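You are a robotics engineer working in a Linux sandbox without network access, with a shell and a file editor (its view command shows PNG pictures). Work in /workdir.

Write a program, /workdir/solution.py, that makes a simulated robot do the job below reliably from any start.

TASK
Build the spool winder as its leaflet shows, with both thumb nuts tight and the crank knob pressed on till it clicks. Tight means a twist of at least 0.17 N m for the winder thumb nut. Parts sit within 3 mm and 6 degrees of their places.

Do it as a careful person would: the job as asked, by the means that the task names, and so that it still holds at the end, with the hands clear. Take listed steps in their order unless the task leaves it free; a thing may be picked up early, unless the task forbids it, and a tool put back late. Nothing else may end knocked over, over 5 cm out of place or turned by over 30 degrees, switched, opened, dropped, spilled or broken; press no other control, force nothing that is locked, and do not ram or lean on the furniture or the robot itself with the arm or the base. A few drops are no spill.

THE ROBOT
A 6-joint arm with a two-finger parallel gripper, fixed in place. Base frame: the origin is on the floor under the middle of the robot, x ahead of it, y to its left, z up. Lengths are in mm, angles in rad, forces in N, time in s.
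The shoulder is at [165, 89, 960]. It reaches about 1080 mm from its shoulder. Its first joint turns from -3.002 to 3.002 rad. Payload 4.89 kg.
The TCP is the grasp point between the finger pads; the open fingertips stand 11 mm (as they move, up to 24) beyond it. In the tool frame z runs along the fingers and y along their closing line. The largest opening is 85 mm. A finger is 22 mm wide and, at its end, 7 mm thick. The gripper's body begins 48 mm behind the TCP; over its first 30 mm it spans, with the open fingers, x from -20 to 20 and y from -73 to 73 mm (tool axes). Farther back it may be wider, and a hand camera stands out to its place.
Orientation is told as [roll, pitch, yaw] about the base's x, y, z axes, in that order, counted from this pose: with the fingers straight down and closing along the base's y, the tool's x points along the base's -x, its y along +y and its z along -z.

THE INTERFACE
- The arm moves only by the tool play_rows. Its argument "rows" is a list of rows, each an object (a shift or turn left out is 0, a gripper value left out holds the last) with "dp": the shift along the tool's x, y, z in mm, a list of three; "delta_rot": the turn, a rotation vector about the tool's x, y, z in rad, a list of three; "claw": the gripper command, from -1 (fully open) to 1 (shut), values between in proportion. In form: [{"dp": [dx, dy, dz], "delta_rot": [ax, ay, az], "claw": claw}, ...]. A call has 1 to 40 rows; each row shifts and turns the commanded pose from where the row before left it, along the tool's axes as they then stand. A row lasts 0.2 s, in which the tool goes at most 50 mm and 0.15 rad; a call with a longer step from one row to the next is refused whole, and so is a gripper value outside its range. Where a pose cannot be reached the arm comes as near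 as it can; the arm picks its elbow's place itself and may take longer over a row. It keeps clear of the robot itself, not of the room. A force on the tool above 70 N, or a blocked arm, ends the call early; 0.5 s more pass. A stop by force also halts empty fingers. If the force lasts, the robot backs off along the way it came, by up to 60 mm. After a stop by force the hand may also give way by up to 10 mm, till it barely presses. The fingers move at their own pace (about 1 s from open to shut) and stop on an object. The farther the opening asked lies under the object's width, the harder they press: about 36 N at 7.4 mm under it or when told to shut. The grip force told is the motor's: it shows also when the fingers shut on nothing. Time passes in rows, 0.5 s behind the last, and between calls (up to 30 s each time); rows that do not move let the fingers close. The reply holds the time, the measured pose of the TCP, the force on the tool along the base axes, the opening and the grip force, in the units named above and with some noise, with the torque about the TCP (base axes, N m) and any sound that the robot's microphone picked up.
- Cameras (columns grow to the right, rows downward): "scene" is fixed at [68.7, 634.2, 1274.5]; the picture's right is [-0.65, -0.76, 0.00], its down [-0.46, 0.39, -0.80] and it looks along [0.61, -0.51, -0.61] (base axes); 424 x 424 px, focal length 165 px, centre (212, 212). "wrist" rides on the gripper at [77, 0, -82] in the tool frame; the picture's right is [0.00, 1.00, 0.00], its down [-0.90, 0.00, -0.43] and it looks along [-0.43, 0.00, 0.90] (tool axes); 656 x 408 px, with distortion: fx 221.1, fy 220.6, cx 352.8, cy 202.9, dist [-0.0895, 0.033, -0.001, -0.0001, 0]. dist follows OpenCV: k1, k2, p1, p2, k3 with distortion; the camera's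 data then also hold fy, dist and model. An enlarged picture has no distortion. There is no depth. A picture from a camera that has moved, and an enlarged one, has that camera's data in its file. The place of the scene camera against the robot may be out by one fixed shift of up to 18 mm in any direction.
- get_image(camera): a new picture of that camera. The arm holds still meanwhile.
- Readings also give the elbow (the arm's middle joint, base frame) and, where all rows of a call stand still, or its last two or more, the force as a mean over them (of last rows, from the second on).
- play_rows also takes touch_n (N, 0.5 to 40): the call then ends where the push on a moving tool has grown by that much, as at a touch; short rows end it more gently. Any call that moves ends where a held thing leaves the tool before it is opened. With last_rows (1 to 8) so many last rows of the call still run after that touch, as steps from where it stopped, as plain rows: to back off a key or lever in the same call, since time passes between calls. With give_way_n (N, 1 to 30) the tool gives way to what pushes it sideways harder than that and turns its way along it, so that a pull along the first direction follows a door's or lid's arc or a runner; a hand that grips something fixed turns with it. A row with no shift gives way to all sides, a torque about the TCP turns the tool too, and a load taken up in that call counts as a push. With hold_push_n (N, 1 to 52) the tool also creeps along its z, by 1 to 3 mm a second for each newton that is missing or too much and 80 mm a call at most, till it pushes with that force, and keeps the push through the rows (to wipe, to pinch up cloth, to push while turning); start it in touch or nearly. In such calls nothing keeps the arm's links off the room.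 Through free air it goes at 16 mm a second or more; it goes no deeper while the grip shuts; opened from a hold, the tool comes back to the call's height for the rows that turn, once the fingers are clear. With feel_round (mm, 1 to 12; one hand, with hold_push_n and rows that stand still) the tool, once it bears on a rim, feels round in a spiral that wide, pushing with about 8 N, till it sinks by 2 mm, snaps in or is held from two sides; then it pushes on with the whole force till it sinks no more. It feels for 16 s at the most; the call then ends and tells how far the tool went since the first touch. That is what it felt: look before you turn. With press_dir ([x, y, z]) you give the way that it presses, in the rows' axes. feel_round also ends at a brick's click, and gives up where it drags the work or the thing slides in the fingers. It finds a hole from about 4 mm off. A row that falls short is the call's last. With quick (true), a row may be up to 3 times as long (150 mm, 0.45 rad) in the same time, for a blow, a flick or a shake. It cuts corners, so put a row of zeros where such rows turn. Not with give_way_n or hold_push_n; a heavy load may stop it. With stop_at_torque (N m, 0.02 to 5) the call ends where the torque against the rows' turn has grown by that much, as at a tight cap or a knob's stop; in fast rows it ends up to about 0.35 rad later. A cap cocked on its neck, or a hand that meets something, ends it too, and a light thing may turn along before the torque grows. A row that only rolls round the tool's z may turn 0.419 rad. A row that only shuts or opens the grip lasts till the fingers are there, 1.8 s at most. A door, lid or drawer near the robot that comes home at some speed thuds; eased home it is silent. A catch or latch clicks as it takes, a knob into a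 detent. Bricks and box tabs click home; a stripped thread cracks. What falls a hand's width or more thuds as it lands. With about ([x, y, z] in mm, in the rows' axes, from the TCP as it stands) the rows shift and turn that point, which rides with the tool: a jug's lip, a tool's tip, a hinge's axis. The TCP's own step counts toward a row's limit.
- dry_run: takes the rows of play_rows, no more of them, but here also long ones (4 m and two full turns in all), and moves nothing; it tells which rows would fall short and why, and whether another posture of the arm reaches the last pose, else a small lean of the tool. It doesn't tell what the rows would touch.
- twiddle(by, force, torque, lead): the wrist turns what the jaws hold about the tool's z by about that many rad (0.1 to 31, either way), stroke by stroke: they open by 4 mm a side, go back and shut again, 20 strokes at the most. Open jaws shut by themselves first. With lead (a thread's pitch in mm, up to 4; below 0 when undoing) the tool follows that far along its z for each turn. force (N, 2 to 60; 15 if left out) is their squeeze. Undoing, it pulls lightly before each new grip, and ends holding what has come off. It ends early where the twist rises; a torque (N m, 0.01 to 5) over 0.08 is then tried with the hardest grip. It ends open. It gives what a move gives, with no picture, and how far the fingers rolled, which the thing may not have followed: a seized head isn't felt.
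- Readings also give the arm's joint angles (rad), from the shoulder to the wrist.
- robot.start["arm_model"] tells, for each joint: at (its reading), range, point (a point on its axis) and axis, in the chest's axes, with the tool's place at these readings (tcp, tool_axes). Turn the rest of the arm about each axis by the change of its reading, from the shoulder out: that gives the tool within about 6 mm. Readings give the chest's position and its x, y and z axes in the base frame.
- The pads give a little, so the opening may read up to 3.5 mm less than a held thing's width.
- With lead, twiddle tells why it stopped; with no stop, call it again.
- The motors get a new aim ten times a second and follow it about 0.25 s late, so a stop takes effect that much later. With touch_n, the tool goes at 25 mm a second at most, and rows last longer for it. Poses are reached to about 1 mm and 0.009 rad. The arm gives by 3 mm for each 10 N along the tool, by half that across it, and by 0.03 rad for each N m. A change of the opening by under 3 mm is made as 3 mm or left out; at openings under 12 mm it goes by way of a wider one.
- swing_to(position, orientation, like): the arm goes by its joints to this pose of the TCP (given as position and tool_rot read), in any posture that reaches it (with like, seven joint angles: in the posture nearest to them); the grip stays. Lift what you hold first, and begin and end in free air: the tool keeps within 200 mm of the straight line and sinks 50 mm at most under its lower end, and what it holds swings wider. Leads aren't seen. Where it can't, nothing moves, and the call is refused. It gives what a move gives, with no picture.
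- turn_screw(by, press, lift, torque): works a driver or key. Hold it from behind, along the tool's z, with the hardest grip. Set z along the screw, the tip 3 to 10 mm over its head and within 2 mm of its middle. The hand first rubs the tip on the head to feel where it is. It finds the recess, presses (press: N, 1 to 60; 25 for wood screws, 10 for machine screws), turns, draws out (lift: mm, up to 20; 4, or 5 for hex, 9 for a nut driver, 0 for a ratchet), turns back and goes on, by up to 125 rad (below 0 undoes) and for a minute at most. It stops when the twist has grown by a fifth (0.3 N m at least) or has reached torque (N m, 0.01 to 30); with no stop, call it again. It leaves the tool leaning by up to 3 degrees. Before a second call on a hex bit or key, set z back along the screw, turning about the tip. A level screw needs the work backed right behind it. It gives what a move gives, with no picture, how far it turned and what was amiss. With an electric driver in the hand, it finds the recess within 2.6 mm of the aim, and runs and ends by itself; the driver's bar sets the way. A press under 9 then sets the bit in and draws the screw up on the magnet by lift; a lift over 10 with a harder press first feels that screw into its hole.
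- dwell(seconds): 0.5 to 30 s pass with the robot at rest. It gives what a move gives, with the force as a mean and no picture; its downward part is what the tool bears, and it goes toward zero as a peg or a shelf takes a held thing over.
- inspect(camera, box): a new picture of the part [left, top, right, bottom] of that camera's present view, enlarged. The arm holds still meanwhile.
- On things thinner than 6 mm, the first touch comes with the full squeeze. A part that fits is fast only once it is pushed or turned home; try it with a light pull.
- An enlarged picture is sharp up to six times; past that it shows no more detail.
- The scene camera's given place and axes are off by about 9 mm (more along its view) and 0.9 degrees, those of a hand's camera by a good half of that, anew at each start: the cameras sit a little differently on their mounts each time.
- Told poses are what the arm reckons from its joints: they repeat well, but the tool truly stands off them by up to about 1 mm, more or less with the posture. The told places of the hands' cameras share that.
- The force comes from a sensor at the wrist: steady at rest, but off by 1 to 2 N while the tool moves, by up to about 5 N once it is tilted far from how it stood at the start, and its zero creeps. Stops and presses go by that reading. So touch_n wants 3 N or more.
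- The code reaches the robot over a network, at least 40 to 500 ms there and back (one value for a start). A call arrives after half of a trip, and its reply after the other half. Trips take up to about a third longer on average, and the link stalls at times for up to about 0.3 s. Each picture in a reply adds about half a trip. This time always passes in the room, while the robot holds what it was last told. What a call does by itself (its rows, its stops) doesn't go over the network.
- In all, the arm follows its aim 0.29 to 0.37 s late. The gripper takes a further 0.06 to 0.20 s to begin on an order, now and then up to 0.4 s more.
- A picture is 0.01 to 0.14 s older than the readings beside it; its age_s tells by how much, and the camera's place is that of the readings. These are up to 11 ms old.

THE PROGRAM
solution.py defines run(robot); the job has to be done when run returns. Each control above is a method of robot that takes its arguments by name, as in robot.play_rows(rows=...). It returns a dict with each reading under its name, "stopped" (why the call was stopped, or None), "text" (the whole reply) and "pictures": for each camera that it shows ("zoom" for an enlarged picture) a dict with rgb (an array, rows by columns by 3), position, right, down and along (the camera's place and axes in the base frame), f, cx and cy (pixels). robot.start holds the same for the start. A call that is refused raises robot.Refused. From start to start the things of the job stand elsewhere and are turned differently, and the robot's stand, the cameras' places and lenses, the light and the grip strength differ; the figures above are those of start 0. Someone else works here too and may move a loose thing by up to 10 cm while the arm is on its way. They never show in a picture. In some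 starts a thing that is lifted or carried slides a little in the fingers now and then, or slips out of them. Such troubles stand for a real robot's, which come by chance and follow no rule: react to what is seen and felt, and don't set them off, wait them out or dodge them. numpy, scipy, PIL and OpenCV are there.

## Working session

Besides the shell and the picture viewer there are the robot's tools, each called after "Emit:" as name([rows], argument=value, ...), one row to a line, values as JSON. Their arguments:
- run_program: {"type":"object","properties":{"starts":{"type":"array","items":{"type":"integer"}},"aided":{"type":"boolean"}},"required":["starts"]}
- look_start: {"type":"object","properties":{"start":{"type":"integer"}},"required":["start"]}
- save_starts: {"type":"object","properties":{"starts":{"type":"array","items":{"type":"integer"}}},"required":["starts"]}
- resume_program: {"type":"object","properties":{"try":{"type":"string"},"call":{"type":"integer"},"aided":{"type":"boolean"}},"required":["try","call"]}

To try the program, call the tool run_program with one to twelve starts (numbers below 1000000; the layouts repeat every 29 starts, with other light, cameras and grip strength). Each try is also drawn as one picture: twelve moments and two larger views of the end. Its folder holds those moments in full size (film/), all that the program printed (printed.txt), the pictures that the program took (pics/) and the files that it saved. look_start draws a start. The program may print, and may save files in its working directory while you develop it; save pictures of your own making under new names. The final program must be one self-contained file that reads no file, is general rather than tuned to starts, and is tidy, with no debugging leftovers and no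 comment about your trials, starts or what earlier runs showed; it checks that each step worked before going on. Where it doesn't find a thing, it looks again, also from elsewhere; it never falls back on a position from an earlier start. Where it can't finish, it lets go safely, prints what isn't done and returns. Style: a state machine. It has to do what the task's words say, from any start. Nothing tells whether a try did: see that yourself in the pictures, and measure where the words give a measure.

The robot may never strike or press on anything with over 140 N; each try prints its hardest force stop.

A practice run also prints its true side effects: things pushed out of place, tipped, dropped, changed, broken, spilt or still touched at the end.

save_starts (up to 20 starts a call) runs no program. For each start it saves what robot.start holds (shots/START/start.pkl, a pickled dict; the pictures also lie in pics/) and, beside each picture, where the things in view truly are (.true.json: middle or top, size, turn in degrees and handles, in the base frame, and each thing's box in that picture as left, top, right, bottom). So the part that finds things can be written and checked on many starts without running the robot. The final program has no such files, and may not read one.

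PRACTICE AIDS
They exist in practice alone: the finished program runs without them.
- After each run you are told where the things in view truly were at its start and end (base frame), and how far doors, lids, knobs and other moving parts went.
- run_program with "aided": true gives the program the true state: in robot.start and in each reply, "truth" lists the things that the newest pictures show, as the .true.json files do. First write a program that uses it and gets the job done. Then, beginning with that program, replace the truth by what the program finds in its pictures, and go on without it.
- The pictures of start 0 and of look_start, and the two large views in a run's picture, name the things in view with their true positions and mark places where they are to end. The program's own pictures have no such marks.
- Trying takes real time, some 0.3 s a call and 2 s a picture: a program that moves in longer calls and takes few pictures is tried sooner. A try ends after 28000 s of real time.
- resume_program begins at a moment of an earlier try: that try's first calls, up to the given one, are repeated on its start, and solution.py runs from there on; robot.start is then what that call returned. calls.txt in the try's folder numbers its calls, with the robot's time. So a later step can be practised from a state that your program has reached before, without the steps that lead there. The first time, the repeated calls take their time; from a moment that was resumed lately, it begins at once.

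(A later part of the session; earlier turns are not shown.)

```bash
cd /workdir; ls; ls dev; wc -l dev/p*_*.py; cat dev/mk.sh; cat dev/p1_core.py
```

```text
__pycache__
dev
pics
runs
shots
solution.py
start0
tmp
devlib.py
e3.py
lg.sh
mk.sh
mont.py
ov.py
p1_core.py
p2_vision.py
p3_kit.py
p4_parts.py
p5_world.py
p6_find.py
p7_gauge.py
p8_grasp.py
p9_hand.py
pa_job.py
resume.py
sub.py
t_kit.py
t_survey.py
v.py
  370 dev/p1_core.py
  373 dev/p2_vision.py
  132 dev/p3_kit.py
   97 dev/p4_parts.py
  193 dev/p5_world.py
  164 dev/p6_find.py
  159 dev/p7_gauge.py
  137 dev/p8_grasp.py
  162 dev/p9_hand.py
  264 dev/pa_job.py
 2051 total
#!/bin/bash
# usage: mk.sh [patch.py]   (dev build)
cd /workdir; cat dev/p[0-9a-z]_*.py dev/devlib.py $1 > solution.py; python3 -m py_compile solution.py && echo built
"""Builds the spool winder as its leaflet shows.

Lengths are in mm and angles in rad. A pose is a position and a rotation matrix in the base
frame. The kit frame has its origin on the base plate's top, midway between the two studs,
with x along the row of axles, y away from the robot and z up.
"""
from copy import copy
from dataclasses import dataclass
from enum import Enum, auto
from functools import lru_cache

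import cv2
import numpy as np
from scipy import ndimage
from scipy.optimize import least_squares
from scipy.spatial.transform import Rotation

# ----------------------------------------------------------------------------- geometry

UP = np.array([0.0, 0.0, 1.0])
TOOL_DOWN = np.diag([-1.0, 1.0, -1.0])


def vec(*values):
    return np.array(values, float)


def norm(v):
    return float(np.linalg.norm(v))


def unit(v):
    return v / max(norm(v), 1e-12)


def wrap(angle, period=2 * np.pi):
    return (angle + period / 2) % period - period / 2


def turn(rotvec):
    return cv2.Rodrigues(np.array(rotvec, float))[0]


def rotvec_of(matrix):
    return Rotation.from_matrix(matrix).as_rotvec()


def heading(angle):
    return vec(np.cos(angle), np.sin(angle), 0.0)


def bearing(v):
    return float(np.arctan2(v[1], v[0]))


def angle_between(a, b):
    return float(np.arctan2(norm(np.cross(a, b)), np.dot(a, b)))


def swing_between(a, b):
    """The shortest rotation vector that takes direction a to direction b."""
    normal = np.cross(a, b)
    if norm(normal) < 1e-9:
        normal = np.cross(a, vec(0.6, 0.8, 0.0))
    return unit(normal) * angle_between(a, b)


def frame_along(axis):
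    """A rotation whose z is the given direction."""
    return turn(swing_between(UP, axis))


def tool_rotation(yaw, lean=0.0):
    """Fingers down, the camera looking towards yaw; lean swings the tips that way."""
    return turn(UP * yaw) @ turn([0.0, -lean, 0.0]) @ TOOL_DOWN


@dataclass
class Pose:
    p: np.ndarray
    R: np.ndarray

    def __matmul__(self, other):
        return Pose(self.p + self.R @ other.p, self.R @ other.R)

    def inverse(self):
        return Pose(-self.R.T @ self.p, self.R.T)

    def apply(self, points):
        return np.asarray(points, float) @ self.R.T + self.p

    def shifted(self, by):
        return Pose(self.p + by, self.R)

    def turned(self, rotvec, about):
        R = turn(rotvec)
        return Pose(about + R @ (self.p - about), R @ self.R)

    def spun(self, angle):
        return Pose(self.p, self.R @ turn(UP * angle))

    @property
    def axis(self):
        return self.R[:, 2]

    @property
    def tilt(self):
        return angle_between(self.axis, UP)


class Setback(Exception):
    """A step did not work; the message says what was seen or felt."""


# ----------------------------------------------------------------------------- the arm

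MAX_OPENING = 85.0
CAMERA_IN_TOOL = Pose(vec(77.0, 0.0, -82.0),
                      np.array([[0.0, -0.9028, -0.43], [1.0, 0.0, 0.0], [0.0, -0.43, 0.9028]]))
CAMERA_LEAN = 0.4445


def fingertip(opening):
    """How far the fingertips stand beyond the TCP at this opening."""
    return float(np.sqrt(57.5 ** 2 - (opening / 2 - 5.7) ** 2) - 33.0)


class Kinematics:
    """Reach and wrist limits of the arm, from the model that the robot gives."""

    def __init__(self, start):
        model = start["arm_model"]
        point, side = np.array(model["point"]), np.array(model["axis"][1])

        def in_plane(v):
            return norm(v - side * (v @ side))

        self.origin = np.array(start["chest position"]) + point[0]
        self.upper = in_plane(point[3] - point[1])
        self.fore = in_plane(point[4] - point[3])
        self.fore_offset = (point[4] - point[0]) @ side
        self.offset = (point[5] - point[0]) @ side
        self.link = abs((point[6] - point[5]) @ np.array(model["axis"][5]))
        self.hand = abs((np.array(model["tcp"]) - point[5]) @ np.array(model["axis"][6]))
        self.roll_limit = model["range"][6][1]

    def azimuth(self, point):
        return bearing(point - self.origin)

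    def solve(self, pose):
        """The spare reach, the wrist's roll and balls that enclose the wrist and forearm."""
        wrist = pose.p - self.hand * pose.axis - self.origin
        radius = max(norm(wrist[:2]), self.offset + 1.0)
        out = heading(bearing(wrist) - np.arcsin(self.offset / radius))
        side = np.cross(UP, out)
        link = unit(np.cross(pose.axis, side))
        front = -pose.R[:, 0]
        roll = np.arctan2(np.cross(link, front) @ pose.axis, front @ link)
        knuckle = wrist - self.link * link
        end = knuckle - side * (self.offset - self.fore_offset)
        span = np.hypot(end @ out, end[2])
        spare = min(self.upper + self.fore - 12.0 - span, span - 170.0)
        if abs(pose.axis @ side) > 0.85 or end @ out < 120.0:
            spare = min(spare, -1.0)
        cosine = (self.upper ** 2 + span ** 2 - self.fore ** 2) / (2 * self.upper * span)
        rise = np.arctan2(end[2], end @ out) + np.arccos(np.clip(cosine, -1.0, 1.0))
        elbow = self.upper * (out * np.cos(rise) + UP * np.sin(rise)) + side * self.fore_offset
        balls = [wrist, wrist + 55 * link, knuckle, knuckle - 55 * link, (knuckle + end) / 2,
                 end - side * 30] + [end + (elbow - end) * k for k in (0.0, 0.2, 0.4, 0.6)]
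        return spare, float(roll), np.array(balls) + self.origin

    def allows(self, pose, roll_margin=0.15):
        spare, roll, _ = self.solve(pose)
        return spare > 0 and abs(roll) < self.roll_limit - roll_margin


class Arm:
    """Moves the tool in the base frame and keeps track of the commanded pose."""

    def __init__(self, robot):
        self.robot = robot
        self.kin = Kinematics(robot.start)
        self.reply = robot.start
        self.aim = self.pose

    @property
    def pose(self):
        angles = Rotation.from_euler("xyz", self.reply["tool_rot"])
        return Pose(np.array(self.reply["position"], float), angles.as_matrix() @ TOOL_DOWN)

    @property
    def opening(self):
        return float(self.reply["opening"])

    @property
    def force(self):
        return np.array(self.reply.get("mean force", self.reply["force"]), float)

    @property
    def lag(self):
        return norm(self.aim.p - self.pose.p)

    def heard(self, word):
        return word in self.reply["text"]

    def line(self, start, goal, step, turn_step=0.12):
        """Poses along a straight line, without the start."""
        rotvec = rotvec_of(goal.R @ start.R.T)
        count = int(max(1, np.ceil(norm(goal.p - start.p) / step), np.ceil(norm(rotvec) / turn_step)))
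        return [Pose(start.p + (goal.p - start.p) * k / count, turn(rotvec * k / count) @ start.R)
                for k in range(1, count + 1)]

    def arc(self, start, goal, step=40.0):
        """Poses round the first joint, turning the wrist the way that its limits allow."""
        def coordinates(pose):
            swing = swing_between(-UP, pose.axis)
            azimuth = self.kin.azimuth(pose.p)
            roll = self.kin.solve(pose)[1]
            yaw = bearing(-(turn(-swing) @ pose.R)[:, 0])
            yaw = azimuth - roll + wrap(yaw - azimuth + roll)
            swing = turn(-UP * azimuth) @ swing
            return vec(azimuth, norm((pose.p - self.kin.origin)[:2]), pose.p[2], yaw, *swing[:2])

        def pose_at(c):
            swing = turn(UP * c[0]) @ vec(c[4], c[5], 0.0)
            place = self.kin.origin * vec(1, 1, 0) + heading(c[0]) * c[1] + UP * c[2]
            return Pose(place, turn(swing) @ tool_rotation(c[3]))

        first, last = coordinates(start), coordinates(goal)
        count = 1
        while True:
            poses = [pose_at(first + (last - first) * k / count) for k in range(count + 1)]
            longest = max(max(norm(b.p - a.p) / step, norm(rotvec_of(b.R @ a.R.T)) / 0.13)
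                          for a, b in zip(poses, poses[1:]))
            if longest <= 1.0:
                return poses[1:-1] + [goal]
            count = max(count + 1, int(count * longest))

    def follow(self, poses, opening=None, rest=0, **options):
        """Plays the poses as rows. Returns why the arm stopped early, or None."""
        poses = list(poses)
        poses += [poses[-1] if poses else self.aim] * rest
        for first in range(0, len(poses), 40):
            chunk = [self.aim] + poses[first:first + 40]
            rows = [{"dp": (a.R.T @ (b.p - a.p)).tolist(), "delta_rot": rotvec_of(a.R.T @ b.R).tolist()}
                    for a, b in zip(chunk, chunk[1:])]
            if opening is not None:
                rows[0]["claw"] = float(np.clip(1 - 2 * opening / MAX_OPENING, -1, 1))
            self.reply = self.robot.play_rows(rows=rows, **options)
            self.aim = chunk[-1]
            if self.reply["stopped"]:
                self.aim = self.pose
                return self.reply["stopped"]
        return None

    def move(self, goal, step=40.0, **options):
        return self.follow(self.line(self.aim, goal, step), **options)

    def settle(self, goal):
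        """Goes to a nearby pose in free air, taking up what the measured pose lacks."""
        for _ in range(3):
            self.aim = self.pose
            if np.abs(goal.p - self.aim.p).max() < 0.6 and norm(rotvec_of(goal.R @ self.aim.R.T)) < 0.007:
                break
            stopped = self.follow(self.line(self.aim, goal, 8.0, 0.06), rest=1)
            if stopped:
                raise Setback("the arm stopped while it took aim: " + stopped)
        self.aim = self.pose

    def set_opening(self, opening):
        self.follow([self.aim], opening=opening)


# ----------------------------------------------------------------------------- pictures

class Picture:
    """An undistorted picture with its camera's pose (x right, y down, z along the view)."""

    def __init__(self, data, mount_error, gains, opening):
        self.rgb = np.asarray(data["rgb"], np.float32) * np.asarray(gains, np.float32)
        self.smooth = cv2.GaussianBlur(self.rgb, (0, 0), 0.9)
        self.f, self.centre = float(data["f"]), vec(data["cx"], data["cy"])
        axes = np.column_stack([data["right"], data["down"], data["along"]])
        self.told = Pose(np.array(data["position"], float), Rotation.from_matrix(axes).as_matrix())
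        self.camera = self.told @ mount_error
        self.size = np.array(self.rgb.shape[1::-1])
        self.tool = self.told @ CAMERA_IN_TOOL.inverse()
        self.blockers = [(finger_shape(opening), self.tool)]

    def project(self, points):
        q = (np.asarray(points, float) - self.camera.p) @ self.camera.R
        return self.centre + self.f * q[..., :2] / np.maximum(q[..., 2:], 1.0) - 0.5

    def rays(self, pixels):
        xy = (np.asarray(pixels, float) + 0.5 - self.centre) / self.f
        return np.concatenate([xy, np.ones_like(xy[..., :1])], -1) @ self.camera.R.T

    def on_level(self, pixels, z):
        rays = self.rays(pixels)
        return self.camera.p + rays * (z - self.camera.p[2]) / np.minimum(rays[..., 2:], -1e-6)

    def scale_at(self, point):
        """Pixels per mm at this point."""
        return self.f / max((point - self.camera.p) @ self.camera.axis, 1.0)

    def contains(self, pixels, margin=2):
        return np.all((pixels > margin) & (pixels < self.size - 1 - margin), axis=-1)

    def around(self, point, radius):
        """The part of the picture that shows the ball of this radius."""
        middle, half = self.project(point), 1.15 * radius * self.scale_at(point)
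        low = np.clip(middle - half, 0, self.size - 8).astype(int)
        high = np.clip(middle + half, low + 8, self.size).astype(int)
        part = copy(self)
        part.smooth, part.centre, part.size = self.smooth[low[1]:high[1], low[0]:high[0]], self.centre - low, high - low
        return part

    def covered(self, solids, margin=0.0):
        """The mask of the pixels that these convex solids, given by their corners, cover."""
        mask = np.zeros(self.size[::-1], np.uint8)
        for corners in solids:
            if ((corners - self.camera.p) @ self.camera.axis).min() > 10.0:
                outline = cv2.convexHull(np.rint(self.project(corners)).astype(np.int32))
                cv2.fillConvexPoly(mask, outline, 1)
                cv2.polylines(mask, [outline], True, 1, 1 + int(2 * margin * self.scale_at(corners.mean(0))))
        return mask > 0


class Eye:
    """The wrist camera."""

    def __init__(self, robot, arm):
        self.robot, self.arm = robot, arm
        self.lens = robot.start["pictures"]["wrist"]
        self.size = np.array(self.lens["rgb"].shape[1::-1])
        self.mount_error = Pose(np.zeros(3), np.eye(3))
        self.gains = np.ones(3)

    def raw_pixels(self, points, tool):
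        camera = tool @ CAMERA_IN_TOOL @ self.mount_error
        q = (np.asarray(points, float) - camera.p) @ camera.R
        xy = np.clip(q[:, :2] / np.maximum(q[:, 2:], 1.0), -1.8, 1.8)
        r2 = (xy ** 2).sum(1, keepdims=True)
        k1, k2 = self.lens["dist"][:2]
        return vec(self.lens["cx"], self.lens["cy"]) + self.lens["f"] * xy * (1 + k1 * r2 + k2 * r2 ** 2)

    def take(self, box):
        reply = self.robot.inspect(camera="wrist", box=[float(b) for b in box])
        return Picture(reply["pictures"]["zoom"], self.mount_error, self.gains, self.arm.opening)

    def frame(self, points):
        """An enlarged picture that holds these points."""
        pixels = np.clip(self.raw_pixels(points, self.arm.pose), 0, self.size)
        middle = (pixels.min(0) + pixels.max(0)) / 2
        half = np.maximum((pixels.max(0) - pixels.min(0)) / 2, self.size / 12)
        middle = np.clip(middle, half, self.size - half)
        return self.take(np.r_[middle - half, middle + half])

    def close_up(self, point, radius):
        """An enlarged picture of the ball of this radius."""
        across = frame_along(unit(point - self.arm.pose.apply(CAMERA_IN_TOOL.p)))
        ring = [across @ heading(a) for a in np.arange(12) * np.pi / 6]
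        return self.frame(point + radius * np.array(ring))

    @staticmethod
    def viewpoint(point, yaw, slant, distance, lean):
        """The tool pose whose camera sees the point from this slant off the vertical."""
        R = tool_rotation(yaw, lean)
        sight = heading(yaw) * np.sin(slant) - UP * np.cos(slant)
        return Pose(point - sight * distance - R @ CAMERA_IN_TOOL.p, R)
```

```bash
cd /workdir; cat dev/p9_hand.py
```

```text
# ----------------------------------------------------------------------------- handling the parts

class Hand:
    """Picks a part up, carries it and fits it."""

    def __init__(self, gauge):
        self.gauge, self.pilot, self.arm, self.world = gauge, gauge.pilot, gauge.arm, gauge.world
        self.part = self.held = self.plan = self.goal = None

    @property
    def holding(self):
        return self.part is not None and -5.0 < self.arm.opening - self.part.kind.width < 2.5

    @property
    def gap(self):
        """How far the held part stands above its goal."""
        return (self.arm.pose @ self.held).p[2] - self.goal.p[2]

    def check_grip(self):
        if not self.holding:
            raise Setback("the fingers read %.0f mm: they do not hold the %s" % (self.arm.opening, self.part.kind.name))

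    def pick(self, part, plan):
        arm, kind, tool = self.arm, part.kind, plan.pick.tool
        part.pose = tool @ plan.held
        terrain = self.world.terrain()
        rise = max(12.0 - terrain.hand_gap(tool, plan.pick.opening, terrain.ROOMY),
                   12.0 + part.pose.apply(kind.points)[:, 2].max() - tool.apply(hand_points(round(plan.pick.opening))[0])[:, 2].min())
        self.pilot.travel(tool.shifted(UP * rise), terrain, opening=plan.pick.opening, floor=True)
        if not self.gauge.last_look(part):
            raise Setback("the %s is no longer where it was measured" % kind.name)
        tool = part.pose @ plan.held.inverse()
        arm.settle(tool.shifted(UP * rise))
        if arm.move(tool, step=4.0, touch_n=6.0, rest=1) and arm.pose.p[2] > tool.p[2] + 1.5:
            raise Setback("the fingers met something %.0f mm above the grip" % (arm.pose.p[2] - tool.p[2]))
        self.part, self.plan = part, plan
        arm.set_opening(0.0)
        SHOW(arm, "grip")
        self.check_grip()
        self.held = self.centred(arm.pose.inverse() @ part.pose)
        self.pilot.go(arm.line(arm.aim, arm.aim.shifted(UP * 18.0), 6.0))
        self.check_grip()

    def centred(self, held):
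        """The pose that the closing pads give the part: its axis midway between them."""
        point = held.p + held.axis * ((self.plan.grip - held.p) @ held.axis)
        held = held.turned(swing_between(held.axis, held.axis * vec(1, 0, 1)), point).shifted(vec(0.0, -point[1], 0.0))
        if self.part.kind is BRIDGE:
            held = held.spun(-wrap(np.arctan2(-held.R[1, 0], held.R[1, 1]), np.pi))
        return held

    def carry(self, height):
        """Brings the part to this height over its goal, allowing for what it has slid in the fingers."""
        kind = self.part.kind
        self.goal = self.plan.place.tool @ self.plan.held
        over = self.goal.shifted(UP * (height + 12.0))
        self.pilot.travel(over @ self.held.inverse(), self.world.terrain(self.part), load=self.held.apply(kind.points))
        self.check_grip()
        held = self.gauge.in_hand(kind, self.held, self.plan.grip)
        if held is None:
            raise Setback("the %s is not seen in the fingers as it was taken" % kind.name)
        self.held = held
        self.aim(height)

    def aim(self, height):
        self.arm.settle(self.goal.shifted(UP * height) @ self.held.inverse())
        self.check_grip()
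        LOG("aim", (self.world.kit.R.T @ ((self.arm.pose @ self.held).p - self.goal.p)).round(2))

    def lower(self, gap, force, step=1.5):
        """Goes down till the part stands at this gap or bears with this force."""
        self.arm.move(self.arm.aim.shifted(UP * (gap - self.gap)), step=step, touch_n=force)
        SHOW(self.arm, "lower gap %.1f" % self.gap)
        self.check_grip()

    def feel_round(self):
        self.arm.follow([self.arm.aim] * 4, hold_push_n=9.0, feel_round=4.0, press_dir=(self.arm.aim.R.T @ -UP).tolist())
        self.arm.aim = self.arm.pose
        SHOW(self.arm, "feel gap %.1f" % self.gap)
        self.check_grip()

    def twist(self, angle, rise=0.0):
        """Turns the held part about its own axis, with its goal."""
        centre = (self.arm.pose @ self.held).p
        self.goal = self.goal.spun(angle)
        if rise:
            self.pilot.go([self.arm.aim.shifted(UP * rise)])
        self.pilot.go(self.arm.line(self.arm.aim, self.arm.aim.turned(UP * angle, centre), 10.0, 0.08))

    def slide_home(self, travel):
        """Lowers the part over its peg or into its hole, feeling for the way in where it bears on the rim."""
        end = self.plan.place.drop - (0.0 if self.plan.place.drop else 1.5)
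        self.lower(end, 6.0)
        if self.gap > travel - 2.5:
            self.feel_round()
            if self.gap > travel - 2.5:
                raise Setback("the %s does not find its way in" % self.part.kind.name)
            if self.gap > end + 2.5:
                self.lower(end, 6.0)

    def fit_loose(self, travel):
        self.slide_home(travel)
        if self.gap > self.plan.place.drop + 1.5:
            self.lower(self.plan.place.drop - 4.0, 12.0, step=1.0)

    def fit_gear(self, travel):
        self.slide_home(travel)
        for angle in (0.1, 0.1, -0.3, -0.1):
            if self.gap < self.plan.place.drop + 1.5:
                break
            self.twist(angle, rise=3.0)
            self.lower(self.plan.place.drop - 1.5, 6.0)

    def fit_pin(self, travel):
        self.slide_home(travel)
        self.lower(-6.0, 14.0, step=0.7)

    def fit_crank(self, travel):
        self.fit_loose(travel)

    def fit_hub(self, travel):
        self.lower(-1.5, 5.0)
        for _ in range(7):
            if self.gap < travel - 4.0:
                break
            self.twist(0.26, rise=4.0 + travel - self.gap)
            self.lower(-1.5, 5.0)
        if self.gap > 1.5:
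            self.lower(-4.0, 12.0, step=1.0)

    def fit_knob(self, travel):
        self.lower(-8.0, 6.0, step=1.0)
        self.lower(-12.0, 30.0, step=0.7)

    def fit_nut(self, travel):
        self.lower(-1.5, 4.0, step=1.0)
        for _ in range(5):
            self.arm.reply = self.arm.robot.twiddle(by=31.0, force=15.0, torque=0.25, lead=1.0)
            self.arm.aim = self.arm.pose
            SHOW(self.arm, "twiddle gap %.1f" % self.gap)
            if self.arm.reply["stopped"]:
                break

    def set_down(self):
        self.lower(-4.0, 4.0)

    def put_back(self):
        """Returns the held part to where it was taken from."""
        self.goal, self.plan.place = self.part.pose, self.plan.pick
        self.pilot.travel(self.plan.pick.tool.shifted(UP * 30.0), self.world.terrain(self.part),
                          load=self.held.apply(self.part.kind.points))
        self.set_down()
        self.release()

    def release(self):
        part = self.part
        part.pose = (self.arm.pose @ self.held).shifted(-UP * min(self.gap, self.plan.place.drop))
        self.arm.set_opening(self.plan.place.opening)
        self.part = None
        self.pilot.go(self.arm.line(self.arm.aim, self.arm.aim.shifted(UP * 15.0), 5.0))
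```

```bash
cd /workdir; cat dev/pa_job.py; cat dev/devlib.py
```

```text
# ----------------------------------------------------------------------------- the job

@dataclass(eq=False)
class Fixture:
    """A hole's mouth or a stud's top on the base plate."""
    shape: Shape
    place: np.ndarray


@dataclass(eq=False)
class Step:
    """One part of the leaflet: what it goes on, its foot's height over the plate, and how it is fitted."""
    kind: Kind
    supports: list
    level: float
    fit: object
    part: Part = None


def leaflet():
    studs = [Fixture(STUD, place + UP * 58.0) for place in STUDS]
    axles = [Step(AXLE, [Fixture(Shape().bore(4.05, 0.0), hole)], -11.6, Hand.fit_pin) for hole in AXLE_HOLES]
    spacers = [Step(SPACER, [axle], 0.0, Hand.fit_loose) for axle in axles[2:]]
    gears = [Step(kind, [axle], level, Hand.fit_gear) for kind, axle, level in zip(
        (CRANK_GEAR, DOUBLE_GEAR, IDLER_GEAR, SPINDLE_GEAR), axles, (0.0, 0.0, 11.9, 11.9))]
    pillars = [Step(PILLAR, [stud], 0.0, Hand.fit_loose) for stud in studs]
    bridge = Step(BRIDGE, studs, 33.9, Hand.fit_loose)
    nuts = [Step(NUT, [stud], 43.9, Hand.fit_nut) for stud in studs]
    crank = Step(CRANK, [gears[0]], 44.3, Hand.fit_crank)
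    hub = Step(HUB, [gears[3]], 44.3, Hand.fit_hub)
    post = Step(POST, [Fixture(Shape().bore(5.05, 0.0), POST_HOLE)], -11.0, Hand.fit_pin)
    knob = Step(KNOB, [crank], 56.0, Hand.fit_knob)
    roller = Step(ROLLER, [post], 86.3, Hand.fit_loose)
    return [*axles, *spacers, *gears, *pillars, bridge, *nuts, crank, hub, post, knob, roller]


PATIENCE = 2    # setbacks in one step before the job is given up


class State(Enum):
    FIND_KIT = auto()
    CALIBRATE = auto()
    SURVEY = auto()
    TOUCH_PLATE = auto()
    NEXT_STEP = auto()
    SIGHT = auto()
    LOCATE = auto()
    PLAN = auto()
    PICK = auto()
    FIT = auto()
    SET_DOWN = auto()
    CHECK = auto()
    RECOVER = auto()
    LEAVE = auto()
    DONE = auto()


class Builder:
    """The state machine. Each state is the method of its name and returns the next state."""

    def __init__(self, robot):
        self.robot, self.arm = robot, Arm(robot)
        self.eye, self.kin = Eye(robot, self.arm), self.arm.kin
        self.world = World(self.kin, None)
        self.pilot = Pilot(self.arm, self.eye, self.world)
        self.gauge = Gauge(self.pilot)
        self.hand = Hand(self.gauge)
        self.steps, self.sightings, self.doubted = leaflet(), [], []
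        self.step = self.part = self.seat = self.travel = self.grasp = None
        self.surveys, self.setbacks, self.parking, self.level_known = 0, 0, False, False

    def run(self):
        state = State.FIND_KIT
        while state is not State.DONE:
            TAG(state, self)
            try:
                state = getattr(self, state.name.lower())()
            except (Setback, self.robot.Refused) as trouble:
                print("Setback while in %s: %s" % (state.name, trouble))
                state = State.RECOVER

    @property
    def away(self):
        return bearing(self.world.kit.R[:, 1])

    def find_kit(self):
        arm, eye, origin = self.arm, self.eye, self.kin.origin
        first, level = self.kin.azimuth(arm.pose.p), max(arm.pose.p[2], origin[2] + 150.0)
        self.pilot.go(arm.line(arm.aim, arm.aim.shifted(UP * (level - arm.aim.p[2])), 40.0))
        for side in (0.0, 0.7, -0.7, 1.3, -1.3):
            tool = Pose(origin * vec(1, 1, 0) + heading(first + side) * 470.0 + UP * level, tool_rotation(first + side, -0.15))
            self.pilot.go(arm.arc(arm.aim, tool), opening=MAX_OPENING, rest=1)
            bridge = spot_bridge(eye.take([0, 0, *eye.size]), origin)
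            if bridge is None:
                continue
            self.pilot.go(arm.arc(arm.aim, eye.viewpoint(bridge.apply([0, 80, 0]), bearing(bridge.R[:, 1]), 0.25, 400.0, 0.1)), rest=1)
            picture = eye.frame(bridge.apply(grid((-220, 220), (-50, 230), [0])))
            self.world.kit = spot_plate(picture, bridge.p[2])
            if self.world.kit is not None:
                eye.gains = white_balance(picture, self.world.kit)
                return State.CALIBRATE
        raise Setback("the winder's base is not in sight")

    def calibrate(self):
        """Finds the camera's mounting error and the kit frame from many views of the plate's holes."""
        kit, terrain, self.sightings = self.world.kit, self.world.terrain(), []
        for x, y, side, slant, distance in ((-170, 20, 0.0, 0.1, 400), (170, 20, 0.0, 0.1, 400), (0, 130, 0.0, 0.1, 400),
                                            (0, 20, 0.0, 0.7, 280), (0, 20, -1.4, 0.3, 210), (0, 20, 0.0, 0.35, 200),
                                            (0, 20, 1.4, 0.3, 210)):
            self.pilot.look_from(kit.apply([x, y, 0]), self.away + side, slant, distance, terrain)
            picture = self.eye.frame(kit.apply(grid((-100, 100), (-22, 75), [0])))
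            pixels = plate_holes_in(picture, kit)
            if pixels is not None:
                self.sightings.append((picture, pixels))
        if len(self.sightings) < 5:
            raise Setback("the plate's holes show in only %d views" % len(self.sightings))
        self.eye.mount_error, self.world.kit, misfit = adjust(self.sightings, kit)
        LOG("cal", len(self.sightings), self.eye.mount_error.p.round(2), self.world.kit.p.round(2), round(misfit, 3))
        if misfit > 0.6:
            raise Setback("the views of the plate disagree by %.1f mm" % misfit)
        kit = self.world.kit
        self.world.parts = [Part(kind, Pose(kit.apply(place), kit.R)) for kind, place in (
            *((AXLE, place) for place in RACK_PLACES[:4]), (POST, RACK_PLACES[4] + UP * 3.0), (BRIDGE, BRIDGE_REST))]
        return State.SURVEY

    def survey(self):
        kit, terrain, pictures = self.world.kit, self.world.terrain(), []
        shift = 25.0 * heading(2.4 * self.surveys) * bool(self.surveys)
        self.surveys += 1
        for column, x in enumerate((-345, -115, 115, 345)):
            for y in (-140, 30, 200)[::1 if column % 2 else -1]:
                middle = vec(x, y, BOARD) + shift
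                self.pilot.look_from(kit.apply(middle), self.away, 0.1, 400.0, terrain)
                pictures.append(self.eye.frame(kit.apply(middle + grid((-175, 175), (-122, 122), [0]))))
        Survey(self.world, pictures).run(self.doubted)
        LOG("survey", len(self.world.parts))
        return State.NEXT_STEP if self.level_known else State.TOUCH_PLATE

    def touch_plate(self):
        """Takes the plate's height from a light touch of the fingertips on a bare part of it."""
        arm, kit, terrain, opening = self.arm, self.world.kit, self.world.terrain(), 20.0
        tools = [Pose(kit.apply([x, 28.0, fingertip(opening)]), tool_rotation(self.away)) for x in (10, 60, -50, 100, -100)]
        tool = next((tool for tool in tools if terrain.hand_gap(tool, opening, terrain.ROOMY) > -1.0), None)
        if tool is None:
            raise Setback("no bare place on the plate")
        self.pilot.travel(tool.shifted(UP * 8.0), terrain, opening=opening, floor=True)
        touched = arm.move(tool.shifted(UP * -6.0), step=1.5, touch_n=4.0)
        level = arm.pose.p[2] - fingertip(opening)
        self.pilot.go(arm.line(arm.aim, tool.shifted(UP * 20.0), 10.0))
        if not touched or abs(level - kit.p[2]) > 4.0:
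            raise Setback("the plate is not felt where it is seen")
        self.eye.mount_error, self.world.kit, misfit = adjust(self.sightings, kit, level)
        LOG("cal", self.eye.mount_error.p.round(2), self.world.kit.p.round(2), round(misfit, 3))
        for part in self.world.parts:
            part.pose = part.pose.shifted(self.world.kit.p - kit.p)
        self.level_known = True
        return State.NEXT_STEP

    def next_step(self):
        self.step = next((step for step in self.steps if step.part is None), None)
        return State.SIGHT if self.step else State.LEAVE

    def sight(self):
        """Measures the peg, pegs or hole that the step's part goes on, and from them its seat."""
        kit, step, tops = self.world.kit, self.step, []
        yaw = bearing(kit.R[:, 0])
        for support in step.supports:
            if isinstance(support, Fixture):
                tops.append(self.gauge.sight(support.shape, Pose(kit.apply(support.place), kit.R), np.zeros(3)).p)
            else:
                part = support.part
                part.pose = self.gauge.sight(part.kind.shape, part.pose, part.kind.peg, part)
                tops.append(part.pose.apply(part.kind.peg))
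        if step.kind is BRIDGE:
            yaw = bearing(tops[1] - tops[0])
        elif step.kind is CRANK:
            yaw += wrap(bearing(step.supports[0].part.pose.R[:, 0]) - yaw, np.pi / 2)
        top = np.mean(tops, axis=0)
        self.seat = Pose(vec(*top[:2], kit.p[2] + step.level), turn(UP * yaw))
        self.travel = top[2] - self.seat.p[2]
        return State.LOCATE

    def locate(self):
        kind = self.step.kind
        loose = [part for part in self.world.parts if not part.placed and part.kind in lookalikes(kind)
                 and (part.kind is kind or not part.measured)]
        if not loose:
            return State.SURVEY
        part = min(loose, key=lambda part: (part.kind is not kind, norm(part.centre - self.seat.p)))
        if not self.gauge.locate(part, lookalikes(kind)):
            self.world.parts.remove(part)
            self.doubted.append(part)
            raise Setback("no %s is seen where one was taken to be" % kind.name)
        part.measured, self.part = True, part
        return State.PLAN if part.kind is kind else State.LOCATE

    def plan(self):
        kind, planner = self.step.kind, Planner(self.world, self.part)
        period = kind.spin if kind in (CRANK_GEAR, CRANK, BRIDGE) else 0.0
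        drops = [drop for drop in (0.0, 4.0, 9.0, 15.0) if drop < self.travel - 8.0] if kind in (SPACER, PILLAR, ROLLER) else (0.0,)
        self.grasp = planner.plan([self.seat], period, drops, straight=kind is NUT)
        self.parking = self.grasp is None
        if self.parking:
            self.grasp = planner.park(self.world.free_spots(self.part, self.seat.p))
        if self.grasp is None:
            raise Setback("the hand has no room to take the %s" % kind.name)
        LOG("plan", kind.name, "cost %.2f" % self.grasp.cost, "slant %.0f" % np.degrees(np.pi - self.grasp.held.tilt),
            "open", self.grasp.pick.opening, self.grasp.place.opening, "drop", self.grasp.place.drop, "park" * self.parking)
        return State.PICK

    def pick(self):
        self.hand.pick(self.part, self.grasp)
        return State.SET_DOWN if self.parking else State.FIT

    def fit(self):
        self.hand.carry(self.travel + 4.0)
        self.step.fit(self.hand, self.travel)
        self.hand.release()
        return State.CHECK

    def set_down(self):
        self.hand.carry(6.0)
        self.hand.set_down()
        self.hand.release()
        return State.LOCATE

    def check(self):
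        part = self.part
        fit = self.gauge.on_seat(part, self.hand.goal)
        miss = fit.pose.p - self.seat.p
        if fit.quality < 0.25 or norm(miss[:2]) > 2.5 or abs(miss[2]) > 1.8 or fit.pose.tilt > 0.08:
            raise Setback("the %s is not seen on its seat" % part.kind.name)
        part.pose, part.placed, self.step.part, self.setbacks = fit.pose, True, part, 0
        return State.NEXT_STEP

    def recover(self):
        """Frees the hand after a setback and picks the state from which to try again."""
        arm, hand = self.arm, self.hand
        arm.aim = arm.pose
        self.setbacks += 1
        if self.setbacks > PATIENCE:
            return State.LEAVE
        if hand.holding:
            hand.put_back()
        elif hand.part is not None:
            arm.set_opening(hand.plan.pick.opening)
            hand.part.measured, hand.part = False, None
        if not self.world.parts:
            return State.FIND_KIT
        return State.NEXT_STEP if self.level_known else State.SURVEY

    def leave(self):
        self.arm.aim = self.arm.pose
        self.arm.set_opening(min(self.arm.opening + 10.0, MAX_OPENING))
        self.arm.move(self.arm.aim.shifted(UP * 100.0))
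        undone = [step.kind.name for step in self.steps if step.part is None]
        print("Not done: " + ", ".join(undone) if undone else "The spool winder is built.")
        return State.DONE


def run(robot):
    Builder(robot).run()


import zlib, base64, pickle, time, traceback, builtins
VERBOSE = True
_log = open('log.txt', 'w')
def LOG(*a):
    builtins.print(*a, file=_log, flush=True)
_KNOWN = ('clock','position','tool_rot','force','ft_torque','opening','finger_force','joint angles','elbow',"joints allow a turn about the tool's z of",'chest position','chest axes','mean force')
def SHOW(arm, tag):
    l = arm.reply
    ex = [x for x in l['text'].split('\n') if x.split(':')[0] not in _KNOWN and not x.startswith('truth')]
    LOG('  ', tag, 'F', np.round(arm.force, 1), 'T', l['ft_torque'], 'op', l['opening'], 't', l['clock'], ' | '.join(ex)[:400])
def TAG(state, b):
    rec = b.robot; k = b.steps.index(b.step) if b.step else -1
    rec.tag = '%d:%s' % (k, state.name)
    if state.name in ('SIGHT', 'RECOVER', 'SURVEY', 'LEAVE'):
        LOG('==', rec.tag, b.step.kind.name if b.step else '', 'call', rec.n, 'clock', b.arm.reply['clock'], 'real %.0f' % (time.time() - rec.t0))
    if state.name == 'SIGHT':
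        w = b.world; P = lambda q: (q.p, q.R)
        rec.snaps.append(dict(step=k, call=rec.n, kit=P(w.kit), m=P(b.eye.mount_error), gains=b.eye.gains,
            parts=[(p.kind.name, P(p.pose), p.placed, p.measured) for p in w.parts], steps=[s.part and w.parts.index(s.part) for s in b.steps],
            cloths=zlib.compress((w.cloths - TABLE).astype(np.uint8).tobytes()),
            start={'arm_model': rec.start['arm_model'], 'chest position': rec.start['chest position'],
                   'pictures': {'wrist': {k: v for k, v in rec.start['pictures']['wrist'].items() if k != 'rgb'}}}))
    rec.states.append((rec.tag, rec.n, [(p.kind.name, p.pose.p, p.pose.R, p.placed) for p in b.world.parts]))
class Rec:
    """dev wrapper: records zoom pictures and truth"""
    def __init__(s, robot):
        s.r = robot; s.start = robot.start; s.Refused = robot.Refused; s.shots = []; s.tag = ''; s.truth = {}; s.note(robot.start); s.op = 85; s.n = 0
        s.t0 = time.time(); s.states = []; s.snaps = []; s.calls = []; s.peak = (0, '')
    def note(s, r):
        for t in r.get('truth') or []:
            s.truth[(t['name'], tuple(t['centre']))] = t
    def __getattr__(s, n):
        f = getattr(s.r, n)
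        def g(**kw):
            r = f(**kw); s.note(r); s.n += 1
            if 'opening' in r: s.op = r['opening']
            if n == 'inspect':
                d = dict(r['pictures']['zoom']); d['rgb'] = cv2.imencode('.jpg', d['rgb'], [1, 95])[1]
                s.shots.append(dict(tag=s.tag, pic=d, op=s.op, truth=r.get('truth'), call=s.n))
            else:
                s.calls.append((s.n, s.tag, n, {k: v for k, v in kw.items() if k != 'rows'}, len(kw.get('rows', ())), r['text'][:1500]))
                ex = [x for x in r['text'].split('\n') if x.split(':')[0] not in _KNOWN and not x.startswith('truth')]
                if ex and not kw.get('touch_n') and n == 'play_rows' and not kw.get('hold_push_n'): LOG('   !! call', s.n, s.tag, ' | '.join(ex)[:300])
            return r
        return g
    def save(s, **kw):
        pickle.dump(dict(shots=s.shots, truth=list(s.truth.values()), states=s.states, snaps=s.snaps, calls=s.calls, **kw), open('shots.pkl', 'wb'))
def run(robot):
    rec = Rec(robot)
    S = pickle.loads(base64.b64decode(SNAP)) if 'SNAP' in globals() else None
    if S:
        rec.start = {**robot.start, **S['start']}; rec.start['pictures']['wrist']['rgb'] = np.zeros((408, 656, 3)); rec.n = S['call']
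    b = Builder(rec)
    if S:
        w = b.world; w.kit = Pose(*S['kit']); b.eye.mount_error = Pose(*S['m']); b.eye.gains = S['gains']; K = {k.name: k for k in STOCK}
        w.parts = [Part(K[n], Pose(*q), pl, me) for n, q, pl, me in S['parts']]
        for s, i in zip(b.steps, S['steps']): s.part = None if i is None else w.parts[i]
        w.cloths = np.frombuffer(zlib.decompress(S['cloths']), np.uint8).reshape(Terrain.SIZE).astype(np.float32) + np.float32(TABLE)
        b.level_known = True; b.surveys = 1; b.find_kit = lambda: State.NEXT_STEP
    if 'STOP_AT' in globals():
        nxt = b.next_step
        b.next_step = lambda: State.LEAVE if b.steps[STOP_AT].part else nxt()
    def both(*a): builtins.print(*a); LOG(*a)
    globals()['print'] = both
    try:
        PATCH(b) if 'PATCH' in globals() else None
        b.run()
    except Exception:
        print(traceback.format_exc()[-700:])
    kit = b.world.kit
    print('calls', rec.n, 'pics', len(rec.shots), 'clock', b.arm.reply['clock'], 'real %.0f' % (time.time() - rec.t0))
    rec.save(kit=kit and (kit.p, kit.R), m=(b.eye.mount_error.p, b.eye.mount_error.R), gains=b.eye.gains)
```

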